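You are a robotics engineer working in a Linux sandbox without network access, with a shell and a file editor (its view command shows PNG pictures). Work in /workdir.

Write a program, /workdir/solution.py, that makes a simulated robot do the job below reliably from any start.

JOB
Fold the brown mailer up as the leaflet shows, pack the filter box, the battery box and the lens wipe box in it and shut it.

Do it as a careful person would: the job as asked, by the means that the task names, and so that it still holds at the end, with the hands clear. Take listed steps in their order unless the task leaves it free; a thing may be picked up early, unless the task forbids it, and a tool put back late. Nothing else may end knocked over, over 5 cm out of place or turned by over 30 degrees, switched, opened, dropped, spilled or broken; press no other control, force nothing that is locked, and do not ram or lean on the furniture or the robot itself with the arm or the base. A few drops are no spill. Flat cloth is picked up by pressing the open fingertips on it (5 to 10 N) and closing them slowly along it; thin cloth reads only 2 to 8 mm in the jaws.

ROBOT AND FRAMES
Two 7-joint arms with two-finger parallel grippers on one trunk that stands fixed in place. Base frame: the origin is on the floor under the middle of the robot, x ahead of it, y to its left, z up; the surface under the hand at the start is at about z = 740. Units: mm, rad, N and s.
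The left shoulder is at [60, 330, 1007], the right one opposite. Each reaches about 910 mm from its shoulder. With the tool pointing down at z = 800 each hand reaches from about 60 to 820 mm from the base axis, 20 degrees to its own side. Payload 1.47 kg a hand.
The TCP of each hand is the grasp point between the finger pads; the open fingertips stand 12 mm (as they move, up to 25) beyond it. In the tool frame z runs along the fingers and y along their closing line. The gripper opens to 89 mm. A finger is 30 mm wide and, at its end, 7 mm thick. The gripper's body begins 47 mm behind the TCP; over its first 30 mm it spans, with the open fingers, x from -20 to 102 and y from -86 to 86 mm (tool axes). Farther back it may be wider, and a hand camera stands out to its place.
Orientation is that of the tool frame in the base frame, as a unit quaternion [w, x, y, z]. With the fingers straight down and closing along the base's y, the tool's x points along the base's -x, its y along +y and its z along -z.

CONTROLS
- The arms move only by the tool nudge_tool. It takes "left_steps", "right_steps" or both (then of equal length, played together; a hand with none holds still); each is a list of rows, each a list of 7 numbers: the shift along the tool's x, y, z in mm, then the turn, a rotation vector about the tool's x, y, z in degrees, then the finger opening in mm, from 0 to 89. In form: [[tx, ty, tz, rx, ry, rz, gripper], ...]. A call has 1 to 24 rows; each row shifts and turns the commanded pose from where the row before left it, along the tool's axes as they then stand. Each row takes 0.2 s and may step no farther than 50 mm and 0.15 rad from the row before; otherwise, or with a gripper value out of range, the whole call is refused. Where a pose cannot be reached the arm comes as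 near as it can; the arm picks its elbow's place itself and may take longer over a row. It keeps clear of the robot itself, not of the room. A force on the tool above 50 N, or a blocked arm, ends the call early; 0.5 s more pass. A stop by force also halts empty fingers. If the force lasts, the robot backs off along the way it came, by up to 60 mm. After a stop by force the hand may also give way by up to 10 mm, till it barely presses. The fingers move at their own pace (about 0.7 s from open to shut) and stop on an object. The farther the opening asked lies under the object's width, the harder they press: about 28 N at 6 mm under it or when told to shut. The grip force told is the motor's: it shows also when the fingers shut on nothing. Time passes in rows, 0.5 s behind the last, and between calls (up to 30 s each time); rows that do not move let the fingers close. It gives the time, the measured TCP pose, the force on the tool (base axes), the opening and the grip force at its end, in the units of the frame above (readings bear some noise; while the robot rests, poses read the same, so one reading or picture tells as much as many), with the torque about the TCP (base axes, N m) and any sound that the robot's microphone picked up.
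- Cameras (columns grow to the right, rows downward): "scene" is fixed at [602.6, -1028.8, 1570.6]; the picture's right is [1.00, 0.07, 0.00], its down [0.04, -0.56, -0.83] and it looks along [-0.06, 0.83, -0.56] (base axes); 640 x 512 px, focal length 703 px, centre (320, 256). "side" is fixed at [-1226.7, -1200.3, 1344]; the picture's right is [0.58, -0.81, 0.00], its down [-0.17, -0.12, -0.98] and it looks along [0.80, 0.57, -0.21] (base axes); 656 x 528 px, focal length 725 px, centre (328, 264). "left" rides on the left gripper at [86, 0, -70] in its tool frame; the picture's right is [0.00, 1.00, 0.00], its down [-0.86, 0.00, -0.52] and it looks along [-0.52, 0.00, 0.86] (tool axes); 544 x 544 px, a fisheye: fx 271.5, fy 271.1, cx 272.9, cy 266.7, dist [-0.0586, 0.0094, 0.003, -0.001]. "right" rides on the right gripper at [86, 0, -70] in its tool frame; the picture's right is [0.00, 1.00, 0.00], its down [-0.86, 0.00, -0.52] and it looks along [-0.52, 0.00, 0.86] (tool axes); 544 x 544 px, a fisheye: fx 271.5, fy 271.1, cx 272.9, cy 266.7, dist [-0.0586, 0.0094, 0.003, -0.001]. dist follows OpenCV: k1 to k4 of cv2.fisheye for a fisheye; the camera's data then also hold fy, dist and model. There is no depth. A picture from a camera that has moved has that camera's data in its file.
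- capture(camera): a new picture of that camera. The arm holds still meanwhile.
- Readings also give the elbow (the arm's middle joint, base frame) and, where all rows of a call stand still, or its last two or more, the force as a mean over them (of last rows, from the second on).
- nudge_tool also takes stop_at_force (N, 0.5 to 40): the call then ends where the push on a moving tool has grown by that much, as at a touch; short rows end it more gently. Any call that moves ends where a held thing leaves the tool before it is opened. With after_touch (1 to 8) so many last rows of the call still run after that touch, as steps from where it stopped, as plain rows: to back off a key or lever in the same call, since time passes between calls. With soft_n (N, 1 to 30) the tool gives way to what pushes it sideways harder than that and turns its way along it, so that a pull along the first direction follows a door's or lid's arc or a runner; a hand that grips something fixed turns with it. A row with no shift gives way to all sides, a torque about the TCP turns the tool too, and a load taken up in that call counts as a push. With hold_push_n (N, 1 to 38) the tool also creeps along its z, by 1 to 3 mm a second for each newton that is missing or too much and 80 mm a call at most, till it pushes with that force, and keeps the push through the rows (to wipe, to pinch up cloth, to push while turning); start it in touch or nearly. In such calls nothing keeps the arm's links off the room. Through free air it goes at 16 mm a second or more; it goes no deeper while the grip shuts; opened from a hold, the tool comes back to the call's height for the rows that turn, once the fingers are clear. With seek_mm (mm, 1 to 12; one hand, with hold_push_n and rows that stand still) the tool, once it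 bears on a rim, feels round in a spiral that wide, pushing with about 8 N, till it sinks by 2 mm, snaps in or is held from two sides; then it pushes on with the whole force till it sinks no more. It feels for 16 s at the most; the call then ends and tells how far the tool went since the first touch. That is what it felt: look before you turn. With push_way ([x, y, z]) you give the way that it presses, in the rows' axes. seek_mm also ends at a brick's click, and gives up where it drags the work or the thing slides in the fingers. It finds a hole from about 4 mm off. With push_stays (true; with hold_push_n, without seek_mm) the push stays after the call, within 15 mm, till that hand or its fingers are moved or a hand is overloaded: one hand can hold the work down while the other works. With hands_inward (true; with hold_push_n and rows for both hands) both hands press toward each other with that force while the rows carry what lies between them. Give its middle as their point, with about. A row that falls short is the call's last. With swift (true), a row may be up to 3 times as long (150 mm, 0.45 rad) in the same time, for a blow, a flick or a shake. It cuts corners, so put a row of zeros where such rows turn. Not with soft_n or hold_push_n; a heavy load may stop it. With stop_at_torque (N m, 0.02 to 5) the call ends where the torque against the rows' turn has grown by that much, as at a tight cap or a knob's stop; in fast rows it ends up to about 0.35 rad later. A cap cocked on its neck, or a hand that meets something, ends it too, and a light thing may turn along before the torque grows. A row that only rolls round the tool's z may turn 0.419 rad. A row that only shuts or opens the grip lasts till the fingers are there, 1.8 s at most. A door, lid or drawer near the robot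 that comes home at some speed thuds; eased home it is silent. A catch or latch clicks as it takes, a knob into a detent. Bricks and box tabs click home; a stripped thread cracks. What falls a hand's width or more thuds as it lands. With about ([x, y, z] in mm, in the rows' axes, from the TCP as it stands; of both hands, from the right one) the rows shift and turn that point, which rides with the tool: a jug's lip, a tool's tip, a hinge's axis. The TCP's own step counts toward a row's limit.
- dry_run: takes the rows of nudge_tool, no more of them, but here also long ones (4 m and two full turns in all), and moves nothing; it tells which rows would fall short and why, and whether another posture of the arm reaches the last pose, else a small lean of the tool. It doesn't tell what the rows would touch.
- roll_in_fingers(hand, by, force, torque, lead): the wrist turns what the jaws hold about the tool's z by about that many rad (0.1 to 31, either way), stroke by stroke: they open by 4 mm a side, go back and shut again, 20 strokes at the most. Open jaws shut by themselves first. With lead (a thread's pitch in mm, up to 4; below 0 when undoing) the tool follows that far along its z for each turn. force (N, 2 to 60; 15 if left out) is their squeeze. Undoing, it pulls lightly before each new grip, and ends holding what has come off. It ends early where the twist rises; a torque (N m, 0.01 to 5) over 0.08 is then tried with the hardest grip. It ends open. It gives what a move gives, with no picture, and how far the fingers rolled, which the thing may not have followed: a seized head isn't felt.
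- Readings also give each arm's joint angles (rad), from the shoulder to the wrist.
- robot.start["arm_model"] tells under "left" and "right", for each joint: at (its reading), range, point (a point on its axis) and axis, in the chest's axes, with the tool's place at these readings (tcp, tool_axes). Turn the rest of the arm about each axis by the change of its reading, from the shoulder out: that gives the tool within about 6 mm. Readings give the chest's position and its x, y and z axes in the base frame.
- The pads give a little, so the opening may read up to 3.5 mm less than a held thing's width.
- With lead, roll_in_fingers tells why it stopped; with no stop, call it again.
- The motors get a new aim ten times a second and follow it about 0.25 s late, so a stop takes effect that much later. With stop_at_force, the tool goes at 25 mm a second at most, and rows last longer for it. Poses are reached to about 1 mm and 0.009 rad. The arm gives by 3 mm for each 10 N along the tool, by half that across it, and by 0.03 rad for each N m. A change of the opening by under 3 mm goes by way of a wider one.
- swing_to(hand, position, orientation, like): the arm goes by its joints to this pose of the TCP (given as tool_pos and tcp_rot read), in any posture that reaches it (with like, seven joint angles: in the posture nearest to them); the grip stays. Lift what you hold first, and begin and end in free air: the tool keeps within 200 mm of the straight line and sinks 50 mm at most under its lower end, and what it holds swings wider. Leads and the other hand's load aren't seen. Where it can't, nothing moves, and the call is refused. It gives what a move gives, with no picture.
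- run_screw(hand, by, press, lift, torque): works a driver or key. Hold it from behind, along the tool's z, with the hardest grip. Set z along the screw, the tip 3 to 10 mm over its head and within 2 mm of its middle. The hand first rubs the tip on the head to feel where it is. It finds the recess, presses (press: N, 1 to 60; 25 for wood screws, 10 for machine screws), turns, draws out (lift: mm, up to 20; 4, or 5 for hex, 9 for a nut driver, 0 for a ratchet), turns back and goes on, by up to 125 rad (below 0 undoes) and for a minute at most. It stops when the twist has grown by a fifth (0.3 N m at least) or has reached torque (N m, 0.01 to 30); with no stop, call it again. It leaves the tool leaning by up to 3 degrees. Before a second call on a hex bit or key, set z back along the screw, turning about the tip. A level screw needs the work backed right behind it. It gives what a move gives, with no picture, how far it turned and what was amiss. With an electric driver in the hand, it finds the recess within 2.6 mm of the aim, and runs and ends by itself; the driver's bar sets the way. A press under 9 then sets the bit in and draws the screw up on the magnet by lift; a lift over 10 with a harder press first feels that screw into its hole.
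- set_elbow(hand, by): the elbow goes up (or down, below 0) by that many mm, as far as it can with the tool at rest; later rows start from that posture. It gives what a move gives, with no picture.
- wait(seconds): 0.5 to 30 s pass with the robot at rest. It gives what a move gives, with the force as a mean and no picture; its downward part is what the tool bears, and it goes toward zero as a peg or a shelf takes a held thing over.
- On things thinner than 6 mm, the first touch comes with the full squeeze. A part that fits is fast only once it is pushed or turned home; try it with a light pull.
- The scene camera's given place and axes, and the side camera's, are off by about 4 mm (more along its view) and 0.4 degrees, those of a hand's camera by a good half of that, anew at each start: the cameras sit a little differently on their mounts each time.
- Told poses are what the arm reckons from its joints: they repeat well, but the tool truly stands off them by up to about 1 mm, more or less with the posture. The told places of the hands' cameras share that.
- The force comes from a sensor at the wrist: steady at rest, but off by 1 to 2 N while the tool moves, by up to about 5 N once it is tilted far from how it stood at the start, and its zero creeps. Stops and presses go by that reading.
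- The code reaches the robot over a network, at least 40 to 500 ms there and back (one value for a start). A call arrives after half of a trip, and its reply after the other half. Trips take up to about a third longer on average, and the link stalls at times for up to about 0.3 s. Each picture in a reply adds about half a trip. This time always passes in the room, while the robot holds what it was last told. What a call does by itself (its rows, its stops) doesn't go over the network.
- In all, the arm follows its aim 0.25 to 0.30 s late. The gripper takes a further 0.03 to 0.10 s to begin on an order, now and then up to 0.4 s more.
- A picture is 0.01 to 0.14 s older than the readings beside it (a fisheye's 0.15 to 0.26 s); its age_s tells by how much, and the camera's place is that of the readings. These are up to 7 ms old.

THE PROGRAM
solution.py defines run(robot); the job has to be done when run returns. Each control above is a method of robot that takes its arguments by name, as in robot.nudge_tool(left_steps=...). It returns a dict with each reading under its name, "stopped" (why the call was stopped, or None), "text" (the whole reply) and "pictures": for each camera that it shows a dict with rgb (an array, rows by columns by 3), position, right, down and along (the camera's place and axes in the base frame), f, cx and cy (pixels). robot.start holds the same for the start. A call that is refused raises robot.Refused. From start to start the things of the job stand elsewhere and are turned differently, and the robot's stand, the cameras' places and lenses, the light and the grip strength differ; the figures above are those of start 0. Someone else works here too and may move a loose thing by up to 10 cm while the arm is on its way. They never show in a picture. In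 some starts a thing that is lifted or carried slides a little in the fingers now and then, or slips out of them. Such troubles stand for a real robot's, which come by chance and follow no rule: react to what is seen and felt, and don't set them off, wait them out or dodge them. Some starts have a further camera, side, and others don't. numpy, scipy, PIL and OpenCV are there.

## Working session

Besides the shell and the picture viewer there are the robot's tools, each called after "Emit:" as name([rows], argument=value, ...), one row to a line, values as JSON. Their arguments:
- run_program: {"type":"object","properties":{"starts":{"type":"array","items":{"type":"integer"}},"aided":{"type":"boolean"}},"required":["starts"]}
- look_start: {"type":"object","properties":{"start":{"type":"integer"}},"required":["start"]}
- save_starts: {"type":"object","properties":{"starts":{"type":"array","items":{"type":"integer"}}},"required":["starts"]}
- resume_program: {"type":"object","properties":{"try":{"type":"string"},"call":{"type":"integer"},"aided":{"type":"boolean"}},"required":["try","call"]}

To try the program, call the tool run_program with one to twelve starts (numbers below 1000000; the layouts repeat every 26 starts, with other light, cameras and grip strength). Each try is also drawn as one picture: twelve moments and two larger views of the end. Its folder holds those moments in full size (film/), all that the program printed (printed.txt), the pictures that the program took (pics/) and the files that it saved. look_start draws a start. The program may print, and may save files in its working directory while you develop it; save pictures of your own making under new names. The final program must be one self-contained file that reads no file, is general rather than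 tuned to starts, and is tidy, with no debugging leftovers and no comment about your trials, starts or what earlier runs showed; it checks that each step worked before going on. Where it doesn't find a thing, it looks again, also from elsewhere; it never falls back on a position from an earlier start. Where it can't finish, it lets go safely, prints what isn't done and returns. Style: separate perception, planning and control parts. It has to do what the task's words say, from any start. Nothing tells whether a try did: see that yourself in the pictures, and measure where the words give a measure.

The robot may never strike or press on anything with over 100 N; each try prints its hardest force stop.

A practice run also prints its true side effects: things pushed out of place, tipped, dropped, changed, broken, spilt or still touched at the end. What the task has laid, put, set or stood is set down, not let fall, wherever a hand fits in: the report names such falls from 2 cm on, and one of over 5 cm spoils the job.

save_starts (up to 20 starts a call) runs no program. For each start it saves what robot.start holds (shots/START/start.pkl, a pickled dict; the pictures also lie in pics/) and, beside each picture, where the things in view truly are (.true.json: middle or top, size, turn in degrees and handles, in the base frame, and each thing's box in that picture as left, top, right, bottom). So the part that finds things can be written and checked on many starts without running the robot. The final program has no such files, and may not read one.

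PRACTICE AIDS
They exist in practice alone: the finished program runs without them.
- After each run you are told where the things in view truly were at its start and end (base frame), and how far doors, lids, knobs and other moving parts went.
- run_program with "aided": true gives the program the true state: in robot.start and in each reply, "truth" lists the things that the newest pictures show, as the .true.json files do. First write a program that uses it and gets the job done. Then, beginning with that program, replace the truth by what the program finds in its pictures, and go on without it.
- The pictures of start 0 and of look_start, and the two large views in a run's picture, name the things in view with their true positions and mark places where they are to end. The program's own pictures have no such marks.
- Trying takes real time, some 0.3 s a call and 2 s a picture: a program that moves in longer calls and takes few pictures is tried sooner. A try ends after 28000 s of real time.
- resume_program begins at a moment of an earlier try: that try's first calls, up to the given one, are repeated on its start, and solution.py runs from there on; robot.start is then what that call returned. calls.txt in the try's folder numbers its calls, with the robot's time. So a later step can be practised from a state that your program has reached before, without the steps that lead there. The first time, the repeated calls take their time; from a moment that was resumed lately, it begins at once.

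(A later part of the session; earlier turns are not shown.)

```bash
cd /workdir; cat src/d_plan.py
```

```text
# ---------------------------------------------------------------------------
# Planning
# ---------------------------------------------------------------------------
# A path is a list of (tool pose, opening). Paths for the mailer are in the mailer's frame.

CRUISE = 330.0
ELBOW_LIMIT, ELBOW_HEIGHT, NIMBLE = 385.0, 1100.0, 60.0


def tool_pose(tip, back, camera, opening=0.0):
    """The tool with the middle between its fingertips at tip and its body toward back."""
    z = -unit(back)
    x = unit(camera - z * (camera @ z))
    return pose(tip - z * tip_reach(opening), np.column_stack([x, np.cross(z, x), z]))


def shifted(m, shift):
    return pose(m[:3, 3] + shift, m[:3, :3])


def resting(m):
    """The pose raised until the corners of the shut fingertips are as high as their middle was."""
    return shifted(m, (15 * abs(m[2, 0]) + 5 * abs(m[2, 1])) * Z)


def drawn_back(m, distance):
    return shifted(m, -distance * m[:3, 2])


def upright(m, height):
    """The pose over this one at that height, with the tool pointing down."""
    axis = np.cross(m[:3, 2], -Z)
    lean = math.degrees(math.atan2(np.linalg.norm(axis), -m[2, 2]))
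    turn = spin(unit(axis), lean) if lean > 1e-3 else np.eye(3)
    return pose((m[0, 3], m[1, 3], height), turn @ m[:3, :3])


def overhead(arm, m):
    """The pose from which a hand goes down to this one: high up, upright and well within reach."""
    away = (m[:3, 3] - arm.points[0]) * (1, 1, 0)
    return upright(shifted(m, -max(0.0, 1 - 620 / np.linalg.norm(away)) * away), TABLE_TOP + CRUISE)


def steps_along(poses, step=60.0, turn=15.0):
    dense = [poses[0]]
    for goal in poses[1:]:
        begin = dense[-1]
        distance, angle = apart(begin, goal)
        count = round(max(distance / step, angle / turn))
        dense += [blend(begin, goal, i / count) for i in range(1, count + 1)]
    return dense


def strain(arm, joints, poses, enough=math.inf):
    """How badly an arm that starts at these joint angles would follow the poses."""
    worst = 0.0
    for goal in poses:
        after, miss = arm.solve(goal, joints, 12)
        margin = np.minimum(after - arm.low, arm.high - after).min()
        _, links, jac = arm.reach(after)
        worst = max(worst, miss + 10 * max(0.0, 0.3 - margin)
                    + 0.05 * max(0.0, links[2:, 1].max() - ELBOW_LIMIT)
                    + 0.02 * max(0.0, ELBOW_HEIGHT - links[3, 2])
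                    + 4 * max(0.0, np.abs(after - joints).max() - 0.4)
                    + 0.08 * max(0.0, NIMBLE - np.linalg.svd(jac, compute_uv=False)[-1])
                    + 0.2 * abs(after[2]) + 0.2 * max(0.0, abs(after[4]) - 1.5))
        if worst >= enough:
            break
        joints = after
    return worst


def best_posture(arm, poses):
    """Joint angles at the first pose from which the arm follows the rest best, and their strain."""
    poses, tried, best, cost = steps_along(poses), [], None, math.inf
    away = poses[0][:3, 3] - arm.points[0]
    for twist in (0.0, -0.5, 0.5, -1.0, 1.0):
        for wrist in ((0.0, 1.3), (1.5, -0.8), (-1.5, -0.8)):
            for roll in (-2.0, 0.0, 2.0):
                seed = [math.atan2(away[1], away[0]) - twist, 0.5, twist, 1.9, *wrist, roll]
                joints, miss = arm.solve(poses[0], seed, 25)
                if miss < 1.0 and all(np.abs(joints - known).max() > 0.15 for known in tried):
                    tried.append(joints)
                    effort = strain(arm, joints, poses, cost)
                    if effort < cost:
                        best, cost = joints, effort
    return best, cost


def lookout(hand, x, middle, out, outward):
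    """A hand upright over the table, this far to its side of the middle, looking outward or inward."""
    side = -SIDE[hand] * Y
    return tool_pose(vec(x, middle, TABLE_TOP + CRUISE - 20) + out * side, Z, -side if outward else side, OPEN)


# The blank is slid between two shut fingertips that stand in opposite inside corners of its outline.
CAGES = [(vec(side * 159.5, 77.5, 0), vec(-side * 159.5, -77.5, 0)) for side in (1, -1)]
CAGES += [(vec(side * 95.0, 252.0, 0), vec(-side * 159.5, -77.5, 0)) for side in (1, -1)]
BLANK = np.vstack([prism.faces[0][::3] for prism in PANEL_PRISMS.values()])
# What the hands need beside the blank while they fold it.
ELBOW_ROOM = np.vstack([Area(150, 331, -130, 131).points(0, 20).reshape(-1, 3),
                        Area(-290, -189, -60, 61).points(0, 20).reshape(-1, 3)])
ITEM_RADIUS = 42.0
REACH = 700.0


def spread_out(places, points):
    """Points of the blank, for each of its places (x, y, yaw)."""
    turns = np.exp(1j * np.radians(places[:, 2:]))
    flat = (points[:, 0] + 1j * points[:, 1]) * turns + places[:, :1] + 1j * places[:, 1:2]
    return np.dstack([flat.real, flat.imag])


def place_of(frame):
    return vec(*frame[:2, 3], yaw_of(frame))


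def nearest(points, item):
    return np.linalg.norm(points - item.frame[:2, 3], axis=-1).min() - ITEM_RADIUS


def work_place(room, items):
    """Where to fold the blank: square before the robot, on the table and clear of the leaflet."""
    def cost(place):
        crowded = max(0.0, 25 - TABLE.look_up(room.leaflet, spread_out(place[None], BLANK)).min())
        needed = spread_out(place[None], np.vstack([BLANK, ELBOW_ROOM]))
        return (20 * crowded + abs(place[0] - 500) + abs(place[1] + 20)
                + 25 * sum(nearest(needed, item) < 15 for item in items.values()))
    closest = max(465.0, room.edge + 108)
    return min((vec(x, y, -90) for x in np.arange(closest, max(closest, 530) + 1, 10) for y in range(-120, 11, 10)), key=cost)


def cage_slack(room, shoulders, places, cage):
    """For each step from one of the blank's places to the next, the margin by which both hands can stand in these corners."""
    tips = spread_out(places, np.array(cage))
    tips = np.take_along_axis(tips, np.argsort(-tips[:, :, 1:], axis=1), axis=1)
    span = tips[:, 0] - tips[:, 1]
    slack = np.min([(2.3 * span[:, 1] - np.abs(span[:, 0])) / 4, tips[..., 0].min(axis=1) - room.edge - 6,
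                    REACH + 15 - np.linalg.norm(tips - shoulders, axis=2).max(axis=1),
                    TABLE.look_up(room.leaflet, tips).min(axis=1) - 35], axis=0)
    return np.minimum(slack[:-1], slack[1:])


def between(stops):
    """Places of the blank at short steps through these ones."""
    places = [stops[0][None]]
    for begin, end in zip(stops, stops[1:]):
        count = math.ceil(max(np.linalg.norm((end - begin)[:2]) / 15, abs(end - begin)[2] / 4))
        places.append(np.linspace(begin, end, count + 1)[1:])
    return np.vstack(places)


def slide_route(room, shoulders, begin, goal, items):
    """The blank's places on its way to the goal."""
    turn = wrap(goal[2] - begin[2])
    first = spread_out(begin[None], BLANK)[0]
    margin = min(15.0, TABLE.look_up(room.leaflet, first).min() - 3)

    def cost(places):
        swept = spread_out(places, BLANK)
        middle = spread_out(places, vec(0, 45, 0)[None])[:, 0]
        slack = np.max([cage_slack(room, shoulders, places, cage) for cage in CAGES], axis=0)
        faults = (max(0.0, margin - TABLE.look_up(room.leaflet, swept).min())
                  + max(0.0, swept[..., 1].max() - max(LEFT_LIMIT, first[:, 1].max()))
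                  + max(0.0, min(220.0, first[:, 0].min()) - swept[..., 0].min())
                  + max(0.0, room.edge + 50 - middle[:, 0].min())
                  + 30 * np.sum(slack < 0))
        return (20 * faults + len(places) + np.sum(np.maximum(0, 15 - slack))
                + 15 * sum(nearest(swept, item) < 12 for item in items.values()))
    end = vec(*goal[:2], begin[2] + turn)
    routes = [between([begin, end])]
    for x in np.arange(room.edge + 80, 661, 20):
        for y in range(-220, 161, 30):
            routes += [between([begin, vec(x, y, begin[2] + early * turn), vec(x, y, end[2] - early * turn), end])
                       for early in (0.0, 0.5)]
    return min(routes, key=cost)


def first_stretch(room, shoulders, route):
    """The corners by which the blank is taken first, and the part of the route up to where others take over."""
    slacks = np.array([cage_slack(room, shoulders, route, cage) for cage in CAGES])
    runs = [int(np.argmin(np.r_[slack > 0, False])) for slack in slacks]
    best = int(np.argmax(runs))
    steps = runs[best]
    if 0 < steps < len(route) - 1:
        onward = np.delete(slacks, best, axis=0).max(axis=0)
        steps = max(range(1, steps + 1), key=lambda k: min(onward[k:steps + 1].min(), 12.0) + 0.5 * k)
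    return CAGES[best], route[:steps + 1]


def caging_path(corner, camera, route, height):
    """A shut finger closes in on a corner of the blank, goes along with it and leaves it."""
    def at(place, play):
        return on_table(*place) @ tool_pose(corner + np.sign(corner) * play + height * Z, Z, camera), 0.0
    return [at(route[0], 10.0)] + [at(place, 2.0) for place in route] + [at(route[-1], 8.0)]


def needed_space(route):
    return np.vstack([spread_out(route, np.vstack([BLANK, *(1.1 * np.array(cage) for cage in CAGES[:2])])).reshape(-1, 2),
                      spread_out(route[-1:], ELBOW_ROOM)[0]])


def spare_place(room, shoulder, needed, item, others):
    """A place for an item that is in the way, or None."""
    taken = np.zeros(room.within.shape, np.float32)
    taken[tuple(np.clip(np.round((needed - (TABLE.x0, TABLE.y0)) / GRAIN).astype(int), 0, np.array(taken.shape) - 1).T)] = 1
    points = TABLE.points()[..., :2]
    reach = np.linalg.norm(points - shoulder, axis=2)
    cost = (np.linalg.norm(points - item.frame[:2, 3], axis=2) + 10 * np.maximum(0, ITEM_RADIUS + 40 - distances(taken))
            + 10 * np.maximum(0, 90 - room.leaflet) + 3 * np.maximum(0, reach - 600))
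    good = (distances(taken) > ITEM_RADIUS + 22) & (room.within > 45) & (reach > 280) & (reach < REACH - 20)
    for other in others:
        good &= np.linalg.norm(points - other.frame[:2, 3], axis=2) > 105
    return points[good][np.argmin(cost[good])] if good.any() else None


class Crease:
    """A crease seen along its axis: places and tool poses at a radius and an angle from it."""

    def __init__(self, name, folds=None, along=0.0):
        self.name = name
        parent, point, axis, outline = PANELS[name]
        out = np.cross(Z, axis)
        self.reach = max((vec(*corner, 0) - vec(*point, 0)) @ out for corner in outline)
        m = panel_pose(parent, folds or {})
        self.point = carry(m, vec(*point, MID) + along * np.abs(axis))
        self.axis, self.out, self.up = (m[:3, :3] @ v for v in (axis, out, Z))

    def heading(self, angle):
        return cos(angle) * self.out + sin(angle) * self.up

    def at(self, radius, angle):
        return self.point + radius * self.heading(angle)

    def tool(self, tip, angle, camera, opening):
        return tool_pose(tip, self.heading(angle), camera, opening), opening

    def finger(self, tip, angle, camera, opening):
        """The tool with the pad of its outer finger ending at tip."""
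        return self.tool(tip + self.heading(angle + 90) * opening / 2, angle, camera, opening)


LIFT_OPENING = 40.0
LIFT_LEAN = 82.0
OVERLAP = 19.0


def lifting_path(crease, camera, drop):
    """Raises a flat panel by the friction of a pad that bears on its edge, and lets it spring back."""
    stops = [(-5, 5), (-5, 15), (-4.5, 30), (-4, 45), (-3.5, 60), (-3, 72), (-2, 55), (10, 42)]
    return [crease.finger(crease.at(crease.reach + r, a) - drop * Z, LIFT_LEAN, camera, LIFT_OPENING)
            for r, a in stops]


def shovel_path(crease, camera, lean):
    """Gets the outer finger under a slightly raised panel and takes it up until both lie parallel."""
    def under(angle, depth, gap):
        edge = crease.at(crease.reach, angle) - gap * crease.heading(lean + 90)
        return crease.finger(edge - depth * crease.heading(lean), lean, camera, LIFT_OPENING)
    return [under(33, -10, 13), under(33, OVERLAP - 3, 11), under(35, OVERLAP, 0),
            under((35 + lean) / 2, OVERLAP, 0), under(lean, OVERLAP, 0)]


def ear_grasp(wall, wall_angle, ear_angle, opening=0.0):
    """The right hand on a wall's right ear, slanted so that it keeps off the table."""
    end, ear = END[wall], f"right {wall} ear"
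    flat = tool_pose(vec(EAR_X + 36, end * (FLOOR_Y + 32), MID), vec(cos(29), end * sin(29), 0), end * Y, opening)
    return panel_pose(ear, {wall: wall_angle, ear: ear_angle}) @ flat, opening


def wall_path(wall):
    """Overbends a wall by its ear, which has to lie flat by the time the wall is upright."""
    up = [(angle, ramp(angle, (0, 90), (60, 0))) for angle in (10, 20, 30, 45, 60, 75, 90, 105, 120, 138)]
    down = [(115, 0), (90, 0), (82, 12)]
    return [ear_grasp(wall, *angles) for angles in up], [ear_grasp(wall, *angles) for angles in down]


def ear_path(hand, wall):
    """Sweeps an ear inward with the shut fingers, low down and from under the lid's wing."""
    mirror = vec(SIDE[hand], END[wall], 1)
    inward = -0.25 if wall == "back" else -0.05
    stops = [((146, 92), (0.75, 0.3)), ((146, 60), (0.8, 0.1)), ((133, 40), (0.75, 0.6 * inward)),
             ((113, 29), (0.55, inward)), ((94, 29), (0.3, inward)), ((80, 41), (0.2, inward))]
    path = [(tool_pose(mirror * (*tip, 20), mirror * (*lean, 1), mirror * X), 0.0) for tip, lean in stops]
    return [(drawn_back(path[0][0], 70), 0.0)] + path, path[-2:-5:-1]


def squaring_path(hand):
    """A finger on the top edge of each ear draws the front and the back wall upright."""
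    side = SIDE[hand]
    stops = [(100, 66), (68, 66), (63, 58), (60, 50), (57, 42), (54, 34), (51, 28), (38, 28)]
    return [(tool_pose(vec(side * 98, 0, z), vec(0, -0.06, 1), side * X, opening), opening) for z, opening in stops]


def roll_folds(hand, outer, top, inner):
    return {f"{hand} outer": outer, f"{hand} top": top, f"{hand} inner": inner}


def inner_grasp(hand, outer, inner, opening=0.0, depth=OVERLAP):
    side = SIDE[hand]
    flat = tool_pose(vec(side * (INNER_END - depth), 0, MID), side * X, Y, opening)
    return panel_pose(f"{hand} inner", roll_folds(hand, outer, 8, inner)) @ flat, opening


def side_path(hand):
    """Stands an outer wall up by its inner wall, which has risen into the fingers as they took it."""
    up = [(15, 54), (30, 41), (45, 28), (60, 16), (72, 7), (82, 0)]
    return ([inner_grasp(hand, *angles, depth=OVERLAP + 7) for angles in stops] for stops in (up, [(65, 14), (48, 28)]))


def straddle(hand, inner, outer, height, tilt=30.0):
    """The tool over a side wall, its pads this far out and their lowest corners this high.

    It leans to the front, so that its palm can press on the wall."""
    tip = vec(SIDE[hand] * (inner + outer) / 2, 12, height + 15 * sin(tilt))
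    return tool_pose(tip, vec(0, -sin(tilt), cos(tilt)), -Y, outer - inner), outer - inner


def roll_path(hand):
    """One finger pushes the inner wall over, the other backs the outer wall, and they close on both."""
    over = [(228, 288, 135, 0), (228, 288, 85, 0), (150, 210, 85, 0), (100, 160, 88, 10), (62, 125, 86, 20),
            (55, 125, 73), (55.5, 120, 65), (57, 110, 58), (60, 101, 51), (64, 100, 45)]
    down = [(68, 100, 40), (72, 100, 35), (76, 100, 30), (80, 100, 26), (85, 100, 24), (90, 100, 23)]
    return [straddle(hand, *stop) for stop in over], [straddle(hand, *stop) for stop in down]


def wall_hold(wall):
    return resting(tool_pose(vec(-20, END[wall] * (FLOOR_Y + 22), CARD), Z, -X))


def floor_hold(hand):
    side = SIDE[hand]
    return resting(tool_pose(vec(side * 34, -9, CARD), vec(side * sin(5), -0.03, 1), -Y))


def rim_hold(hand):
    """The shut fingers on the back part of a side wall, leaning away from the lid."""
    side = SIDE[hand]
    return tool_pose(vec(side * 108.2, 36, RIM - 2.7), vec(side * sin(18), 0, cos(18)), side * X)


HANDOVER = 46.0


def lid_folds(lid, **more):
    return {"front": 90, "back": 90, "lid": lid, **more}


def wing_grasp(hand, lid, wing, opening=0.0):
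    side, name = SIDE[hand], f"{hand} wing"
    flat = tool_pose(vec(side * (WING_X + 30), LID_Y + 85, MID), vec(side * sin(13), cos(13), 0), -side * X, opening)
    return panel_pose(name, {**lid_folds(lid), name: wing}) @ flat, opening


def wing_path(hand, lid, wing):
    """Turns a wing in, and lowers the lid by it until the side wall keeps it in."""
    grasp, opening = wing_grasp(hand, lid, wing, 44)
    stops = [(0, 15), (0, 30), (0, 45), (0, 60), (0, 75), (0, 88), (0, 98), (10, 98), (20, 98), (30, 97), (38, 94), (HANDOVER, 89)]
    return ([(drawn_back(grasp, 50), opening), (grasp, opening)],
            [wing_grasp(hand, lowered, max(wing, turned)) for lowered, turned in stops])


def tuck_grasp(hand, lid, tuck, opening=0.0):
    side = SIDE[hand]
    flat = tool_pose(vec(side * 66, TUCK_Y + 40, MID), side * X, -Y, opening)
    return panel_pose("tuck", lid_folds(lid, tuck=tuck)) @ flat, opening


def tuck_path(hand, lid, tuck):
    """Takes the tuck flap from the side, sets the lid's crease by it and then bends it down."""
    grasp, opening = tuck_grasp(hand, lid, tuck, 50)
    lower = [(55, 0), (65, 0), (75, 0), (84, 0)]
    bend = [(74, 10), (65, 25), (58, 40), (54, 55), (52, 70), (52, 81)]
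    return ([(drawn_back(grasp, 90), opening), (grasp, opening)],
            *([tuck_grasp(hand, *stop) for stop in stops] for stops in (lower, bend, [(54, 52)])))


def corner_grasp(hand, lid, tuck, on_lid, on_tuck, off=0.0):
    """One fingertip on the lid and one on the tuck flap, this far from the crease between them."""
    folds = lid_folds(lid, tuck=tuck)
    rear = carry(panel_pose("lid", folds), vec(0, TUCK_Y - on_lid, -off))
    front = carry(panel_pose("tuck", folds), vec(0, TUCK_Y + on_tuck, -off))
    opening = float(np.linalg.norm(front - rear))
    return tool_pose((rear + front) / 2, np.cross(front - rear, X), SIDE[hand] * X, opening), opening


def closing_path(hand):
    """Lowers the lid while the tuck flap is bent in far enough to pass behind the front wall."""
    stops = [(48, 45, 20, 48, 8), (56, 50, 26, 47), (56, 68, 40, 44), (56, 84, 52, 40), (56, 100, 55, 37),
             (57, 114, 55, 33), (64, 114, 55, 33), (72, 113, 55, 27), (78, 90, 52, 16), (84, 50, 48, 8), (89, 0, 45, -8)]
    return [corner_grasp(hand, *stop) for stop in stops]


def clamp_path(wall):
    """The shut fingers come down outside the front or the back wall and close in until it stands upright."""
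    end = END[wall]
    stops = [(20, 130), (20, 50), (-5, 50), (8, 50)]
    return [(tool_pose(vec(0, end * (FLOOR_Y + MID + 15 + gap), z), vec(0, -0.2 * (wall == "front"), 1), end * Y), 0.0)
            for gap, z in stops]


# Where each item is set down in the mailer, where it is then pushed to, and how it is gripped.
# The square one goes in last, between the others and in front of them, where the fingers have room.
Slot = namedtuple("Slot", "x y pushed_to grip_at tilt")
SLOTS = {"lens wipe box": Slot(14, 19, 54.5, 0, 13), "battery box": Slot(-26, 21, -56.5, 0, 13),
         "filter box": Slot(-2, -19, None, -17, 0)}
SKIM, CARRY = 38.0, 84.0


def item_grasp(size, grip_at, tilt):
    """The tool in an item's frame."""
    tip = vec(0, grip_at, max(3.8, size.height - 20) + 15 * abs(sin(tilt)))
    return tool_pose(tip, vec(0, -sin(tilt), cos(tilt)), -Y, size.width)


def ways_round(item):
    """The item as it is seen from each side from which it can be taken across its narrow width."""
    turns = range(0, 360, 90 if item.size.width == item.size.length else 180)
    return [item.frame @ pose(rotation=spin(Z, turn)) for turn in turns]


def aside_path(item, place, yaw):
    """An item's poses to another place on the table, where it lies along that heading."""
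    there = on_table(*place, yaw_of(item) + wrap(yaw - yaw_of(item), 180))
    return [item, shifted(item, SKIM * Z), shifted(there, SKIM * Z), there]


def staging_place(room, frame, side, others):
    """A place beside the folded mailer from which an item is easily put in."""
    places = [carry(frame, vec(side * x, y, 0))[:2] for x in (230, 290, 350) for y in (-20, 30, -60, 90)]
    return max(places, key=lambda place: min([TABLE.look_up(room.within, place) + 5, 55.0]
                                             + [nearest(place, other) for other in others]))


def carrying_path(frame, slot, item):
    """An item's poses from where it lies, round the upright lid and over the wall, to its slot.

    It turns so that the hand's camera never points at the arm's own shoulder, where the wrist's range ends."""
    x, y, yaw = place_of(inverse(frame) @ item)
    side = math.copysign(1.0, x)
    yaw = -side * ((50 - side * yaw) % 360 - 50)
    beside, ready = side * max(260.0, abs(x)), -side * 35
    stops = [(x, y, yaw, 0), (x, y, yaw, SKIM), (beside, y, yaw, SKIM), (beside, (y - 25) / 2, (yaw + ready) / 2, SKIM),
             (beside, -25, ready, SKIM), (side * 180, -25, ready, SKIM), (side * 160, -25, ready, CARRY),
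             (slot.x, -25, 0, CARRY), (slot.x, slot.y, 0, CARRY), (slot.x, slot.y, 0, CARD)]
    return [frame @ flat_pose(*stop) for stop in stops]


# Points on the gripper, its camera and the wrist, in the tool's frame.
HAND = np.array([(x, y, z) for x, width, z in ((0, 55, 0), (0, 86, -45), (104, 16, -62), (114, 16, -88), (-58, 17, -95),
                                               (42, 0, -200), (-42, 0, -200), (0, 42, -200)) for y in (-width, width)], float)


def crowding(room, tools, frame=None):
    """How far a hand at these poses comes too near to the leaflet, or to the raised lid of a mailer at frame."""
    points = np.vstack([carry(tool, HAND) for tool in steps_along(tools, 25.0)])
    leaning = 0.3 * (points[:, 2] - TABLE_TOP)
    worst = max(0.0, 10 - (TABLE.look_up(room.leaflet, points) + leaning).min())
    if frame is not None:
        x, y, z = carry(inverse(frame), points).T
        worst = max(worst, np.min([WING_END + 15 - np.abs(x), 25 - np.abs(y - FLOOR_Y), 260 - z], axis=0).max())
    return worst


def pushing_path(slot, size, x, y, beyond=0.0):
    """The shut fingers slide an item from where it lies in the mailer to the mailer's side."""
    side = math.copysign(1.0, slot.pushed_to)
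    behind = side * (size.width / 2 + finger_thickness(size.height - 12))

    def at(middle, z):
        return resting(tool_pose(vec(middle - behind, min(y, slot.y), z), vec(0, -sin(slot.tilt), cos(slot.tilt)), -Y)), 0.0
    low, end = CARD + 8, slot.pushed_to + side * beyond
    return ([at(x - 7 * side, CARD + 42)], at(x - 7 * side, low)[0], [at(end, low)],
            [at(end - 8 * side, low), at(end - 8 * side, CARRY)])
```

```bash
cd /workdir; awk '$1>560 || /!!|>>/' runs/059_start46/log.txt | grep -v "enter\|lift" | tail -70 | cut -c1-260
```

```text
      seen [581.7  33.7  39.7]
      seen [581.8  33.6  39.7]
      seen [ 575.4 -155.2   -7.8]
      seen [504.4 -18.8 -88.4]
      seen [505.4 -20.1 -89.2] f=80 Rfe=13
      seen [501.7 -23.8 -86.3] f=79 Rfe=13 b=76 Rbe=16 lid=1
      seen [502.1 -24.  -86.3] f=75 Rfe=13 b=71 Rbe=16 lid=-0 Lfe=84 Lbe=83
      seen [502.2 -24.2 -86.2] f=75 Rfe=83 b=68 Rbe=82 lid=-1 Lfe=86 Lbe=84
576.1 #196 touched [ 1.   1.4 -0.2] |
579.4 #198 held [ 0.4  0.7 -0.8] [-0.4  2.  25.8] |
603.8 #208 grasp side wall 2.7 [-1.4  0.4  0.5] | Rin=58 Rout=6 Rtop=11
610.9 #210 peak [ 1.6 -1.3 -2.3] | Rbe=87 Rfe=87 Rin=9 Rout=83 Rtop=-2
634.1 #220 look | Rfe=84 Rin=28 Rout=44 Rtop=3
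      seen [502.4 -24.4 -86.2] f=75 Rfe=84 b=68 Rbe=83 lid=-1 Lfe=88 Lbe=85 Rout=44 Rtop=4 Rin=26
652.2 #224 touched [ 0.2  0.6 -0.3] |
655.6 #226 held [ 0.3  0.5 -0.9] [-2.4 -2.1 26. ] | Rtop=2
680.0 #236 grasp side wall 3.2 [2.4 0.2 0.1] | Lin=60 Lout=4 Ltop=9
687.1 #238 peak [-2.5 -2.4  3. ] | Lbe=86 Lfe=87 Lin=11 Lout=82 Ltop=-3
708.1 #248 look | Lfe=86 Lin=30 Lout=43 Ltop=1
      seen [502.3 -24.7 -86.1] f=75 Rfe=84 b=68 Rbe=83 lid=-1 Lfe=88 Lbe=86 Rout=44 Rtop=5 Rin=25 Lout=45 Ltop=2 Lin=28
727.7 #252 square 28.4 [-0.1 -0.7  6. ] | Lfe=87 Rfe=87 b=83 f=91
729.2 #253 touched [-97.7  -0.3  78.2] [ 0.2 -0.6  3.3] | Lbe=86 Lfe=88 Lout=42 Rfe=86 b=84 f=90
732.2 #255 held [-98.   -2.3  73.8] [-0.7 -1.6 11.1] | Lbe=85 Lout=40 Rfe=88 b=89 f=92 ~=502,-25,742_y-86
745.4 #259 over [-0.9  1.   2. ] | Lout=36 Rbe=90 Rfe=90 Rin=117 Rout=90 Rtop=13 ~=503,-25,741_y-86
747.0 #260 eased [0.9 0.2 4.3] | Lbe=84 Lfe=86 Rin=118 Rout=89
755.9 #267 pinch 9.5 [-0.4 -0.6  3.3] | Rin=124 Rout=91 Rtop=55 ~=502,-26,741_y-86
758.6 #268 soft 9.2 [-0.3 -0.5  2.7] [95.8  0.2 52.3] | Lout=35 Rin=121 Rout=90 Rtop=59
761.0 #270 load 9.2 [-1.7 -1.7  8.7] 52.2 |
762.3 #271 load 9.2 [-2.9 -3.8 16.8] 52.0 | Rin=120 Rtop=60
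763.7 #272 load 9.2 [-2.2 -2.9 21.8] 51.8 |
765.1 #273 load 9.2 [-2.9 -3.  27.2] 50.7 | Rin=119 Rtop=61
   >> stopped in row 3 (right hand): the force on the tool passed its limit at 50 N (the readings are from after the stop); the commanded pose is now the me
   !! TROUBLE a move was stopped: stopped in row 3 (right hand): the force on the tool passed its limit at 50 N (the readings are from after the stop); the commanded pose is now the measured one
   >> heard: thud, thud
   !! TROUBLE the mailer does not look as it should
```

```bash
cd /workdir; sed -n '268,290p' runs/059_start46/calls.txt | cut -c1-330; ls runs/059_start46 runs/059_start46/film; tail -5 runs/059_start46/log.txt | cut -c1-300; cat runs/059_start46/printed.txt | tail
```

```text
268 758.6 s nudge_tool
269 759.6 s nudge_tool
270 761.0 s nudge_tool
271 762.3 s nudge_tool
272 763.7 s nudge_tool
273 765.1 s nudge_tool
274 766.6 s nudge_tool
275 767.7 s nudge_tool
276 770.7 s nudge_tool
277 771.8 s nudge_tool
278 774.3 s nudge_tool
279 776.0 s swing_to
280 782.2 s swing_to
281 783.8 s nudge_tool
282 784.0 s capture
283 784.4 s capture
284 789.1 s swing_to
285 791.2 s swing_to
286 791.4 s capture
287 791.7 s capture
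288 795.7 s swing_to
289 797.8 s swing_to
290 798.0 s capture
runs/059_start46:
calls.txt
film
film.png
log.txt
pics
pics.pkl
printed.txt
solution.py

runs/059_start46/film:
00_0s.png
01_25s.png
02_65s.png
03_89s.png
04_120s.png
05_189s.png
06_239s.png
07_337s.png
08_425s.png
09_533s.png
10_742s.png
11_799s.png
765.1 #273 load 9.2 [-2.9 -3.  27.2] 50.7 | Rin=119 Rtop=61
   >> stopped in row 3 (right hand): the force on the tool passed its limit at 50 N (the readings are from after the stop); the commanded pose is now the me
   !! TROUBLE a move was stopped: stopped in row 3 (right hand): the force on the tool passed its limit at 50 N (the readings are from after the stop); the commanded pose is now the measured one
   >> heard: thud, thud
   !! TROUBLE the mailer does not look as it should
Trying again: a move was stopped: stopped in row 3 (right hand): the force on the tool passed its limit at 50 N (the readings are from after the stop); the commanded pose is now the measured one.
Not done: the mailer does not look as it should.
```

View /workdir/runs/059_start46/film.png

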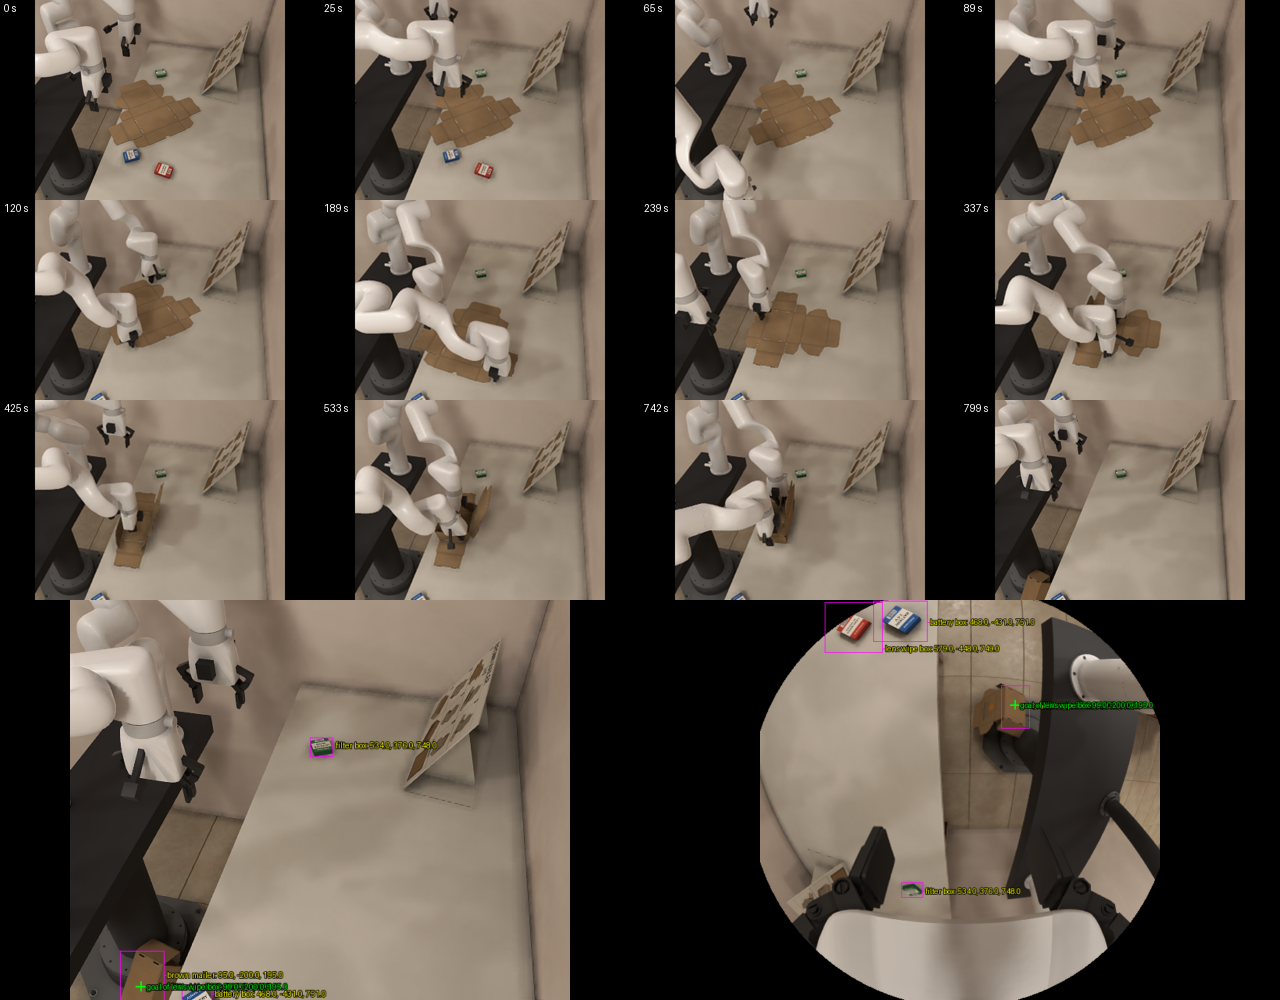

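```bash
cd /workdir; for s in 27 9 10 11 12 13 14 16 17 18 19; do echo "== $s"; grep "soft\| load\|pressed [0-9]" runs/059_start$s/log.txt | awk '{$1="";$2=""; print}' | cut -d'|' -f1 | sed 's/load//; s/  */ /g' | tr '\n' ';' ; echo; done
```

```text
== 27
 soft 9.4 [-0.4 -0.1 2.9] [95.1 -0. 53. ] ; 9.4 [-1.3 -1. 5.5] 51.5 ; 9.4 [-0.5 -0.4 5.8] 48.2 ; 9.4 [-0.6 -0.5 6.8] 43.8 ; 9.4 [-2.1 -2.4 13.1] 43.0 ; 9.8 [-0.7 -2.7 17.8] 41.6 ; 9.8 [-0.4 -2.3 23.6] 40.5 ; 9.8 [-2. -3. 31.6] 39.5 ; 9.8 [-1.1 -2.4 37.4] 38.9 ; 9.8 [-1.4 -1.7 39.9] 38.7 ; pressed 2 [ 2.2 -0.8 41.9] ; soft 9.4 [ 1.6 -1.6 1.8] [-93.7 0.1 53. ] ; 9.4 [-2.3 0.3 6.1] 51.8 ; 9.4 [-0.7 0. 6.6] 48.9 ; 9.4 [-0.1 0.1 6.5] 45.2 ; 9.4 [-0.5 0.8 8.9] 43.0 ; 9.4 [-2.3 2.3 16.7] 42.0 ; 9.8 [-2.3 1.5 21.6] 40.0 ; 9.8 [-2. 1.8 27.9] 39.6 ; 9.8 [-3.9 2.9 34.8] 39.0 ; 9.8 [-2.1 0.8 38.2] 38.7 ; pressed 2 [-0.3 -1. 38.7] ;
== 9
 soft 9.1 [0.1 0.9 2.4] [95.2 0.1 52.4] ; 9.1 [-2.2 -2.4 7.3] 52.2 ; 9.1 [-1.6 -3.1 10.8] 49.9 ; 9.1 [-0.2 -0.8 10.6] 46.9 ; 9.1 [ 1.1 0.5 10.9] 43.2 ; 9.1 [-2.3 -2.9 18.7] 41.9 ; 9.7 [-1.5 -2.3 23. ] 40.2 ; 9.7 [-1.5 -2.5 29.7] 39.1 ; 9.7 [-1.9 -2.5 37.6] 38.5 ; pressed 2 [ 2.5 -0.5 38. ] ; soft 9.1 [1.8 2. 1.3] [-94.8 0.3 53.1] ; 9.1 [-1.8 1.5 8.3] 52.9 ; 9.1 [-1.9 1.2 10.6] 51.0 ; 9.1 [ 0.3 -0.1 10.9] 48.5 ; 9.1 [ 0.8 0.2 10.4] 44.3 ; 9.1 [-2.9 1.9 17.2] 42.4 ; 9.7 [-2.6 2.7 22.1] 40.8 ; 9.7 [-2.2 0.9 27.9] 39.9 ; 9.7 [-2.2 2.7 35.1] 38.9 ; 9.7 [-2.3 1.5 37.9] 38.8 ; pressed 2 [-2. -2.4 39.5] ;
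== 10
 soft 9.1 [ 1.1 -0.3 1.2] [96.9 -1.6 50.6] ; 9.1 [-2.2 -3.3 7.4] 50.4 ; 9.1 [-2.2 -2.3 10.9] 49.0 ; 9.1 [ 1.4 -0.2 11.2] 45.7 ; 9.1 [-0.1 -0.2 13.2] 42.9 ; 9.1 [-1.7 -3.2 21.9] 41.4 ; 9.6 [-1.3 -2.3 25.2] 39.8 ; 9.6 [-2.4 -2.2 32.9] 39.1 ; 9.6 [-1.8 -2.2 38.2] 38.8 ; pressed 2 [ 1.8 -2. 40.4] ; soft 9.1 [ 2.5 -1.1 1.6] [-94.8 0.7 53.5] ; 9.1 [-3.4 1.2 8.3] 53.3 ; 9.1 [-2.9 0.9 10.9] 51.8 ; 9.1 [-1.4 1.2 11.8] 48.2 ; 9.6 [ 0.5 1. 11.3] 44.8 ; 9.6 [-1.9 1.6 16.3] 42.7 ; 9.6 [-2. 1.3 22.4] 42.1 ; 9.6 [-3.5 2.2 28.4] 39.8 ; 9.6 [-0.8 1.4 32.9] 39.5 ; 9.9 [-4.1 2.5 40.1] 38.7 ; pressed 2 [-2. -3.1 41.5] ;
== 11
 soft 9.2 [-0.3 0.5 0.4] [95.1 -0.4 53. ] ; 9.2 [-3.1 -2.4 5.8] 52.9 ; 9.2 [-2.4 -3.2 9.7] 51.2 ; 9.2 [ 0.3 -0.8 9.8] 48.8 ; 9.2 [-1.5 -0.9 10. ] 44.5 ; 9.2 [-0.5 -0.1 13.1] 42.3 ; 9.2 [-2.2 -1.5 19.1] 41.1 ; 9.5 [-1.7 -1.8 23.8] 39.5 ; 9.5 [-3. -3.7 29.8] 39.0 ; 9.5 [-1.4 -3.2 37.1] 38.4 ; 9.5 [-1.6 -1.9 37.3] 38.3 ; 9.5 [ 0.2 0. 38.2] 38.2 ; pressed 2 [-0.2 1.1 40.3] ; soft 9.2 [2.2 0.7 0.1] [-94. 0.2 52.9] ; 9.2 [-3.8 1.3 5.3] 52.7 ; 9.2 [-2.3 1.4 9.6] 52.2 ; 9.2 [-0.4 0.3 10.5] 49.8 ; 9.2 [-1.1 0.5 10.7] 46.1 ; 9.2 [-2.6 1.7 14.2] 43.4 ; 9.2 [-1.6 1.5 18.8] 43.0 ; 9.5 [-1.8 0.7 22.9] 41.0 ; 9.5 [-2.8 3. 29.5] 40.6 ; 9.5 [-2.1 3.1 35.9] 39.8 ; 9.5 [-0.2 0.5 36.9] 39.7 ; 9.5 [-1.1 1.2 39. ] 39.6 ; pressed 2 [-1.1 -1.3 40.5] ;
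== 12
 soft 9.2 [-0.2 1.2 3.4] [96.7 0.1 51. ] ; 9.2 [-1.9 -2.4 6.9] 50.7 ; 9.2 [-0.2 0.1 7.4] 47.5 ; 9.2 [-0.8 -0.6 7.6] 44.2 ; 9.2 [-0.7 -2.2 14.9] 42.6 ; 9.5 [-1.5 -2. 20.2] 41.1 ; 9.5 [-2. -1.9 26.9] 39.7 ; 9.5 [-1.3 -3.9 33.8] 38.8 ; 9.5 [-1. -2.1 38.3] 38.4 ; pressed 2 [ 2.4 0.1 39.4] ; soft 9.2 [0.7 0.8 3.4] [-95.1 0.4 53.1] ; 9.2 [-1.8 1.6 6.9] 52.4 ; 9.2 [-0.4 0.3 7.4] 49.4 ; 9.2 [-0.6 0.2 7.4] 45.5 ; 9.2 [-0.1 0.6 9.3] 42.9 ; 9.5 [-2. 2.4 16.7] 42.0 ; 9.5 [-2.2 1.1 21.1] 39.9 ; 9.5 [-2.9 2.7 28.9] 39.5 ; 9.5 [-2.4 2.1 35.1] 38.6 ; 9.5 [-1.7 1.5 38.4] 38.4 ; pressed 2 [-1. -0.9 40.2] ;
== 13
 soft 9.2 [ 1.8 -0.8 0.4] [95.1 -0.1 52.4] ; 9.2 [-3.4 -0.1 6.1] 52.3 ; 9.2 [-1.4 -0.4 9.7] 50.6 ; 9.2 [-0.3 -0.1 9.9] 47.0 ; 9.2 [ 0.1 0.2 10.6] 43.4 ; 9.2 [-3.8 0.3 18.9] 42.0 ; 9.6 [-0.8 0.5 21.7] 40.5 ; 9.6 [-1.3 0.4 29.9] 39.4 ; 9.6 [-2.7 1.2 36.7] 38.8 ; 9.6 [-1.2 0.1 38.7] 38.5 ; pressed 2 [-0. -0.2 40.7] ; soft 9.2 [ 2.3 -0.4 2. ] [-93.8 -0.2 53.2] ; 9.2 [-2.8 0.8 7.8] 53.1 ; 9.2 [-1.5 0.9 10.4] 51.5 ; 9.2 [-0.1 0. 10.3] 48.0 ; 9.2 [ 0.2 0.7 10.8] 43.6 ; 9.2 [-2.2 1.7 15. ] 42.1 ; 9.6 [-1.2 2.2 20.3] 41.5 ; 9.6 [-0.5 1.7 23.9] 39.2 ; 9.6 [-4.3 4.1 32.7] 39.0 ; 9.6 [-1.2 2.3 35.4] 38.5 ; 9.6 [-1.8 1.6 38.7] 38.3 ; pressed 2 [-0.3 -0.8 38.8] ;
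== 14
 soft 9.1 [ 0.7 -0. 1.4] [95.4 0.1 53.3] ; 9.1 [-2.8 -3.1 7. ] 53.1 ; 9.1 [-0.6 -2.3 7.7] 50.1 ; 9.1 [ 0.2 -1. 7.9] 46.3 ; 9.1 [0.1 0.7 8.3] 43.1 ; 9.1 [-1.7 -3.4 15.9] 42.0 ; 9.6 [-0.2 -0.9 19.9] 40.2 ; 9.6 [-1.6 -2.6 26.9] 39.4 ; 9.6 [-3.4 -2.8 33.9] 38.6 ; 9.6 [-1.8 -3.3 39.5] 38.0 ; pressed 2 [ 2.8 -1. 41.3] ; soft 9.1 [0.9 1.1 0.6] [-95. 1.4 53.5] ; 9.1 [-1.6 1.6 6. ] 53.3 ; 9.1 [-1.3 1.9 8.2] 50.9 ; 9.1 [-0.7 1.5 8. ] 47.0 ; 9.1 [-0.5 0.1 8.4] 44.0 ; 9.1 [-2.5 2.8 15.7] 42.8 ; 9.6 [-1.6 1.4 19.9] 41.5 ; 9.6 [-1.9 1.4 26.1] 40.3 ; 9.6 [-1.9 1.9 32.9] 39.3 ; 9.6 [-2.4 1.1 38.7] 39.0 ; pressed 2 [-1.4 -2.3 40.3] ;
== 16
 soft 9.2 [-0.8 -0.3 0. ] [94.8 0.3 52.7] ; 9.2 [-2.7 -3. 5.6] 51.8 ; 9.2 [ 0.1 -0.2 5.6] 48.7 ; 9.2 [ 0.1 -0.2 6. ] 44.9 ; 9.2 [-1.2 -1.9 12.7] 43.1 ; 9.7 [-2.4 -3.4 19.2] 41.2 ; 9.7 [-2.1 -2.6 25. ] 40.4 ; 9.7 [-1.9 -2.4 32. ] 39.4 ; 9.7 [-1.4 -2.1 37.8] 38.9 ; pressed 2 [ 0.4 -0.6 39.5] ; soft 9.2 [2.4 0.9 0.6] [-93.9 2.7 51.6] ; 9.2 [-3.3 1.1 8.8] 51.5 ; 9.2 [-3.8 2. 15.3] 51.3 ; 9.2 [-0.3 -0.1 8.1] 44.5 ; 9.2 [-1.1 1.2 13. ] 42.8 ; 9.7 [-2.4 2.7 18.6] 41.7 ; 9.7 [-3.5 2.2 25.6] 39.9 ; 9.7 [-1.4 0.5 30.2] 39.6 ; 9.7 [-3.7 2.4 38. ] 39.1 ; pressed 2 [-2.9 -1.3 38.8] ;
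== 17
 soft 9.3 [0.1 0.6 3.4] [94.9 0. 53.8] ; 9.3 [-2.5 -2.4 8.1] 53.3 ; 9.3 [-0.8 -1.3 9. ] 51.0 ; 9.3 [-0.3 0. 9.3] 46.9 ; 9.3 [-0.2 0.4 9.8] 43.4 ; 9.3 [-2. -1.7 15.7] 42.0 ; 9.6 [ 0.2 -1.5 19.6] 40.4 ; 9.6 [-1.4 -3.2 26.6] 39.1 ; 9.6 [-2.4 -4.2 35.1] 38.4 ; 9.6 [-0.8 -1.9 36.4] 38.1 ; 9.6 [-0.1 -0.4 38.1] 37.9 ; pressed 2 [ 0.7 0.8 41.1] ; soft 9.3 [ 2.4 -1. 1.5] [-94.3 0.9 52.4] ; 9.3 [-2.8 0.3 5.2] 52.3 ; 9.3 [-3.1 1. 9.4] 51.3 ; 9.6 [-1.5 0.5 10.1] 48.0 ; 9.6 [-0.5 0. 10.3] 44.4 ; 9.6 [-0.7 0.7 14.3] 42.5 ; 9.6 [-2. 1.9 19.9] 41.3 ; 9.6 [-1.2 1.6 25.5] 39.6 ; 9.6 [-3.1 1.7 32.2] 39.2 ; 9.9 [-3. 2.2 38.6] 38.6 ; pressed 2 [ 1.4 -2.4 41.3] ;
== 18
 soft 9.2 [-0.4 0.4 3.2] [95.3 -1.2 52.6] ; 9.2 [-1.8 -2.1 7.5] 52.1 ; 9.2 [-1. -0.6 9.3] 49.2 ; 9.2 [0.8 0.7 8.5] 45.7 ; 9.2 [-1.2 -1.9 12. ] 42.5 ; 9.2 [-0.9 -2.8 19. ] 41.3 ; 9.6 [-2. -2.2 23.6] 39.7 ; 9.6 [-1.4 -3.2 29.8] 38.9 ; 9.6 [-1.4 -3.4 38.3] 38.2 ; pressed 2 [ 2.9 -0.7 40.3] ; soft 9.2 [ 1.3 -0.1 0.9] [-94.7 1.4 52.9] ; 9.2 [-1.9 2.3 5.7] 52.8 ; 9.2 [-0.7 1.8 8.1] 51.4 ; 9.2 [-0.4 0.6 8.6] 48.2 ; 9.2 [-0.6 0.7 8.6] 44.1 ; 9.2 [-1.7 0.6 14. ] 42.9 ; 9.2 [-2.9 2.1 19.3] 41.4 ; 9.6 [-2.4 1.6 25.1] 40.1 ; 9.6 [-1.4 1.5 31.5] 39.5 ; 9.6 [-2.3 1.8 38.5] 39.0 ; pressed 2 [-1.2 -2. 41.2] ;
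== 19
 soft 9.1 [1. 0.5 1.3] [94.4 -0.1 53.1] ; 9.1 [-1.2 0.3 9. ] 52.8 ; 9.1 [-1.1 0.2 9.3] 50.0 ; 9.1 [ 1.7 -0.2 9.5] 45.6 ; 9.1 [-1.3 -0.7 12.8] 43.2 ; 9.1 [-2.2 1.8 20.2] 42.1 ; 9.4 [-1.5 1. 23.8] 40.5 ; 9.4 [-2.5 0.7 31.4] 39.8 ; 9.4 [-1.4 1.6 37.9] 39.3 ; pressed 2 [ 0.1 -1.6 37.1] ; soft 9.1 [ 1.6 -1.2 1.7] [-93.5 -0.3 54.1] ; 9.1 [-3.1 1.2 7.2] 53.9 ; 9.1 [-1.6 1. 9.3] 52.3 ; 9.1 [-0.4 1.5 10.2] 48.3 ; 9.1 [ 0.3 -0.2 9.9] 44.5 ; 9.1 [-1. 1.3 14.1] 42.7 ; 9.4 [-2.4 2.4 19.4] 41.5 ; 9.4 [-1.4 0.8 23.7] 40.1 ; 9.4 [-2.3 2.9 31. ] 39.5 ; 9.4 [-3. 3.2 37.2] 39.0 ; 9.4 [-1.1 0.6 38.1] 38.9 ; pressed 2 [-0.5 -0.3 39.3] ;
```

```bash
cd /workdir; for s in 11 12 13 17; do echo "== $s"; grep -B6 -A5 "!!" runs/059_start$s/log.txt | grep -v enter | cut -c1-220; done
```

```text
== 11
323.9 #113 touched [-1.9  1.7 -0.3] | ~=556,-45,741_y-90
327.2 #115 held [-1.5  1.2 -1.1] [-1.9 -1.2 24.3] | ~=555,-45,741_y-90
   >> the left forearm leant on something, up to 28 N
   >> stopped (left hand): the arm was blocked; the commanded pose is now the measured one
   !! TROUBLE a swing was stopped: stopped (left hand): the arm was blocked; the commanded pose is now the measured one
345.3 #122 look |
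      seen [555.3 -44.9 -89.7] f=79 Rfe=13 b=76 Rbe=15 lid=0 Lfe=-1 Lbe=-1
363.1 #126 touched [ 0.6 -0.3 -0.4] |
366.4 #128 held [ 0.8 -0.5 -1. ] [-3.  -2.  24.4] |
== 12
   >> head pan, tilt: [0.017, 1.019]
   >> head pan, tilt: [0.017, 1.019]
911.9 #337 gripped 38.1 | bat=485,-472,751_y-131
   >> head pan, tilt: [0.017, 1.019]
   >> head pan, tilt: [0.017, 1.019]
914.5 #340 hover battery box 99.4 0.2 84.6 |
   !! TROUBLE the battery box has moved
   >> head pan, tilt: [0.017, 1.019]
   >> head pan, tilt: [0.017, 1.019]
   >> head pan, tilt: [0.017, 1.019]
   >> head pan, tilt: [0.017, 1.019]
929.5 #346 look |
== 13
      seen [477.6 -93.8 -88.7] f=88 Rfe=90 b=88 Rbe=90 lid=1 Lfe=90 Lbe=90 Rout=88 Rtop=89 Rin=90 Lout=89 Ltop=91 Lin=90
868.7 #333 inside lens wipe box 52.4 13.8 86.5 18.0 |
886.1 #337 hover battery box 0.7 0.0 87.4 |
892.2 #340 gripped 38.0 | bat=673,-508,751_y-130
894.6 #343 hover battery box 65.9 0.5 92.7 |
   !! TROUBLE the battery box has moved
909.3 #349 look |
      seen [477.8 -93.9 -88.7] f=88 Rfe=90 b=88 Rbe=90 lid=1 Lfe=90 Lbe=90 Rout=88 Rtop=89 Rin=90 Lout=89 Ltop=91 Lin=90
909.3 #349 inside lens wipe box 52.9 13.6 78.4 18.0 |
954.1 #364 hover battery box 1.4 0.7 88.5 |
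== 17
 35.5 #15 gripped 48.0 | len=633,-304,749_y68
 40.6 #17 set down [-1.4 -0.3  1. ] 48.0 | len=628,-433,749_y51
 50.9 #23 hover battery box 1.9 0.2 81.6 |
 57.3 #26 gripped 38.1 | bat=435,-382,751_y158
 59.8 #29 hover battery box 83.2 9.5 89.7 |
   !! TROUBLE the battery box has moved
 82.4 #39 survey 400.0 [-0.5 -3.2 -0.6  0.  -0.3  0.2] [-0.9  3.7  2.2 -0.3 -0.2  0.5] |
      seen [ 540.9   -9.6 -102.3]
 82.4 #39 arrange [508. -20. -90.] 5 battery box |
 97.4 #43 hover battery box 5.8 0.4 81.8 |
--
      seen [511.1 -19.8 -89.6] f=87 Rfe=90 b=86 Rbe=89 lid=0 Lfe=90 Lbe=89 Rout=87 Rtop=87 Rin=90 Lout=88 Ltop=91 Lin=90
954.8 #366 inside lens wipe box 54.2 27.3 71.9 18.0 |
972.5 #370 hover battery box 4.5 0.6 88.4 |
979.0 #373 gripped 44.3 | bat=445,-435,751_y-129
   >> stopped in row 14 (right hand): the held thing left the tool; the commanded pose is now the measured one
   !! TROUBLE a move was stopped: stopped in row 14 (right hand): the held thing left the tool; the commanded pose is now the measured one
998.3 #381 look | bat=489,-376,751_y-124
      seen [511.3 -20.  -89.6] f=87 Rfe=90 b=86 Rbe=89 lid=0 Lfe=90 Lbe=89 Rout=88 Rtop=87 Rin=90 Lout=88 Ltop=91 Lin=90
998.3 #381 inside lens wipe box 53.8 26.9 80.8 18.0 |
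1021.6 #389 hover battery box 4.3 0.0 80.5 |
```

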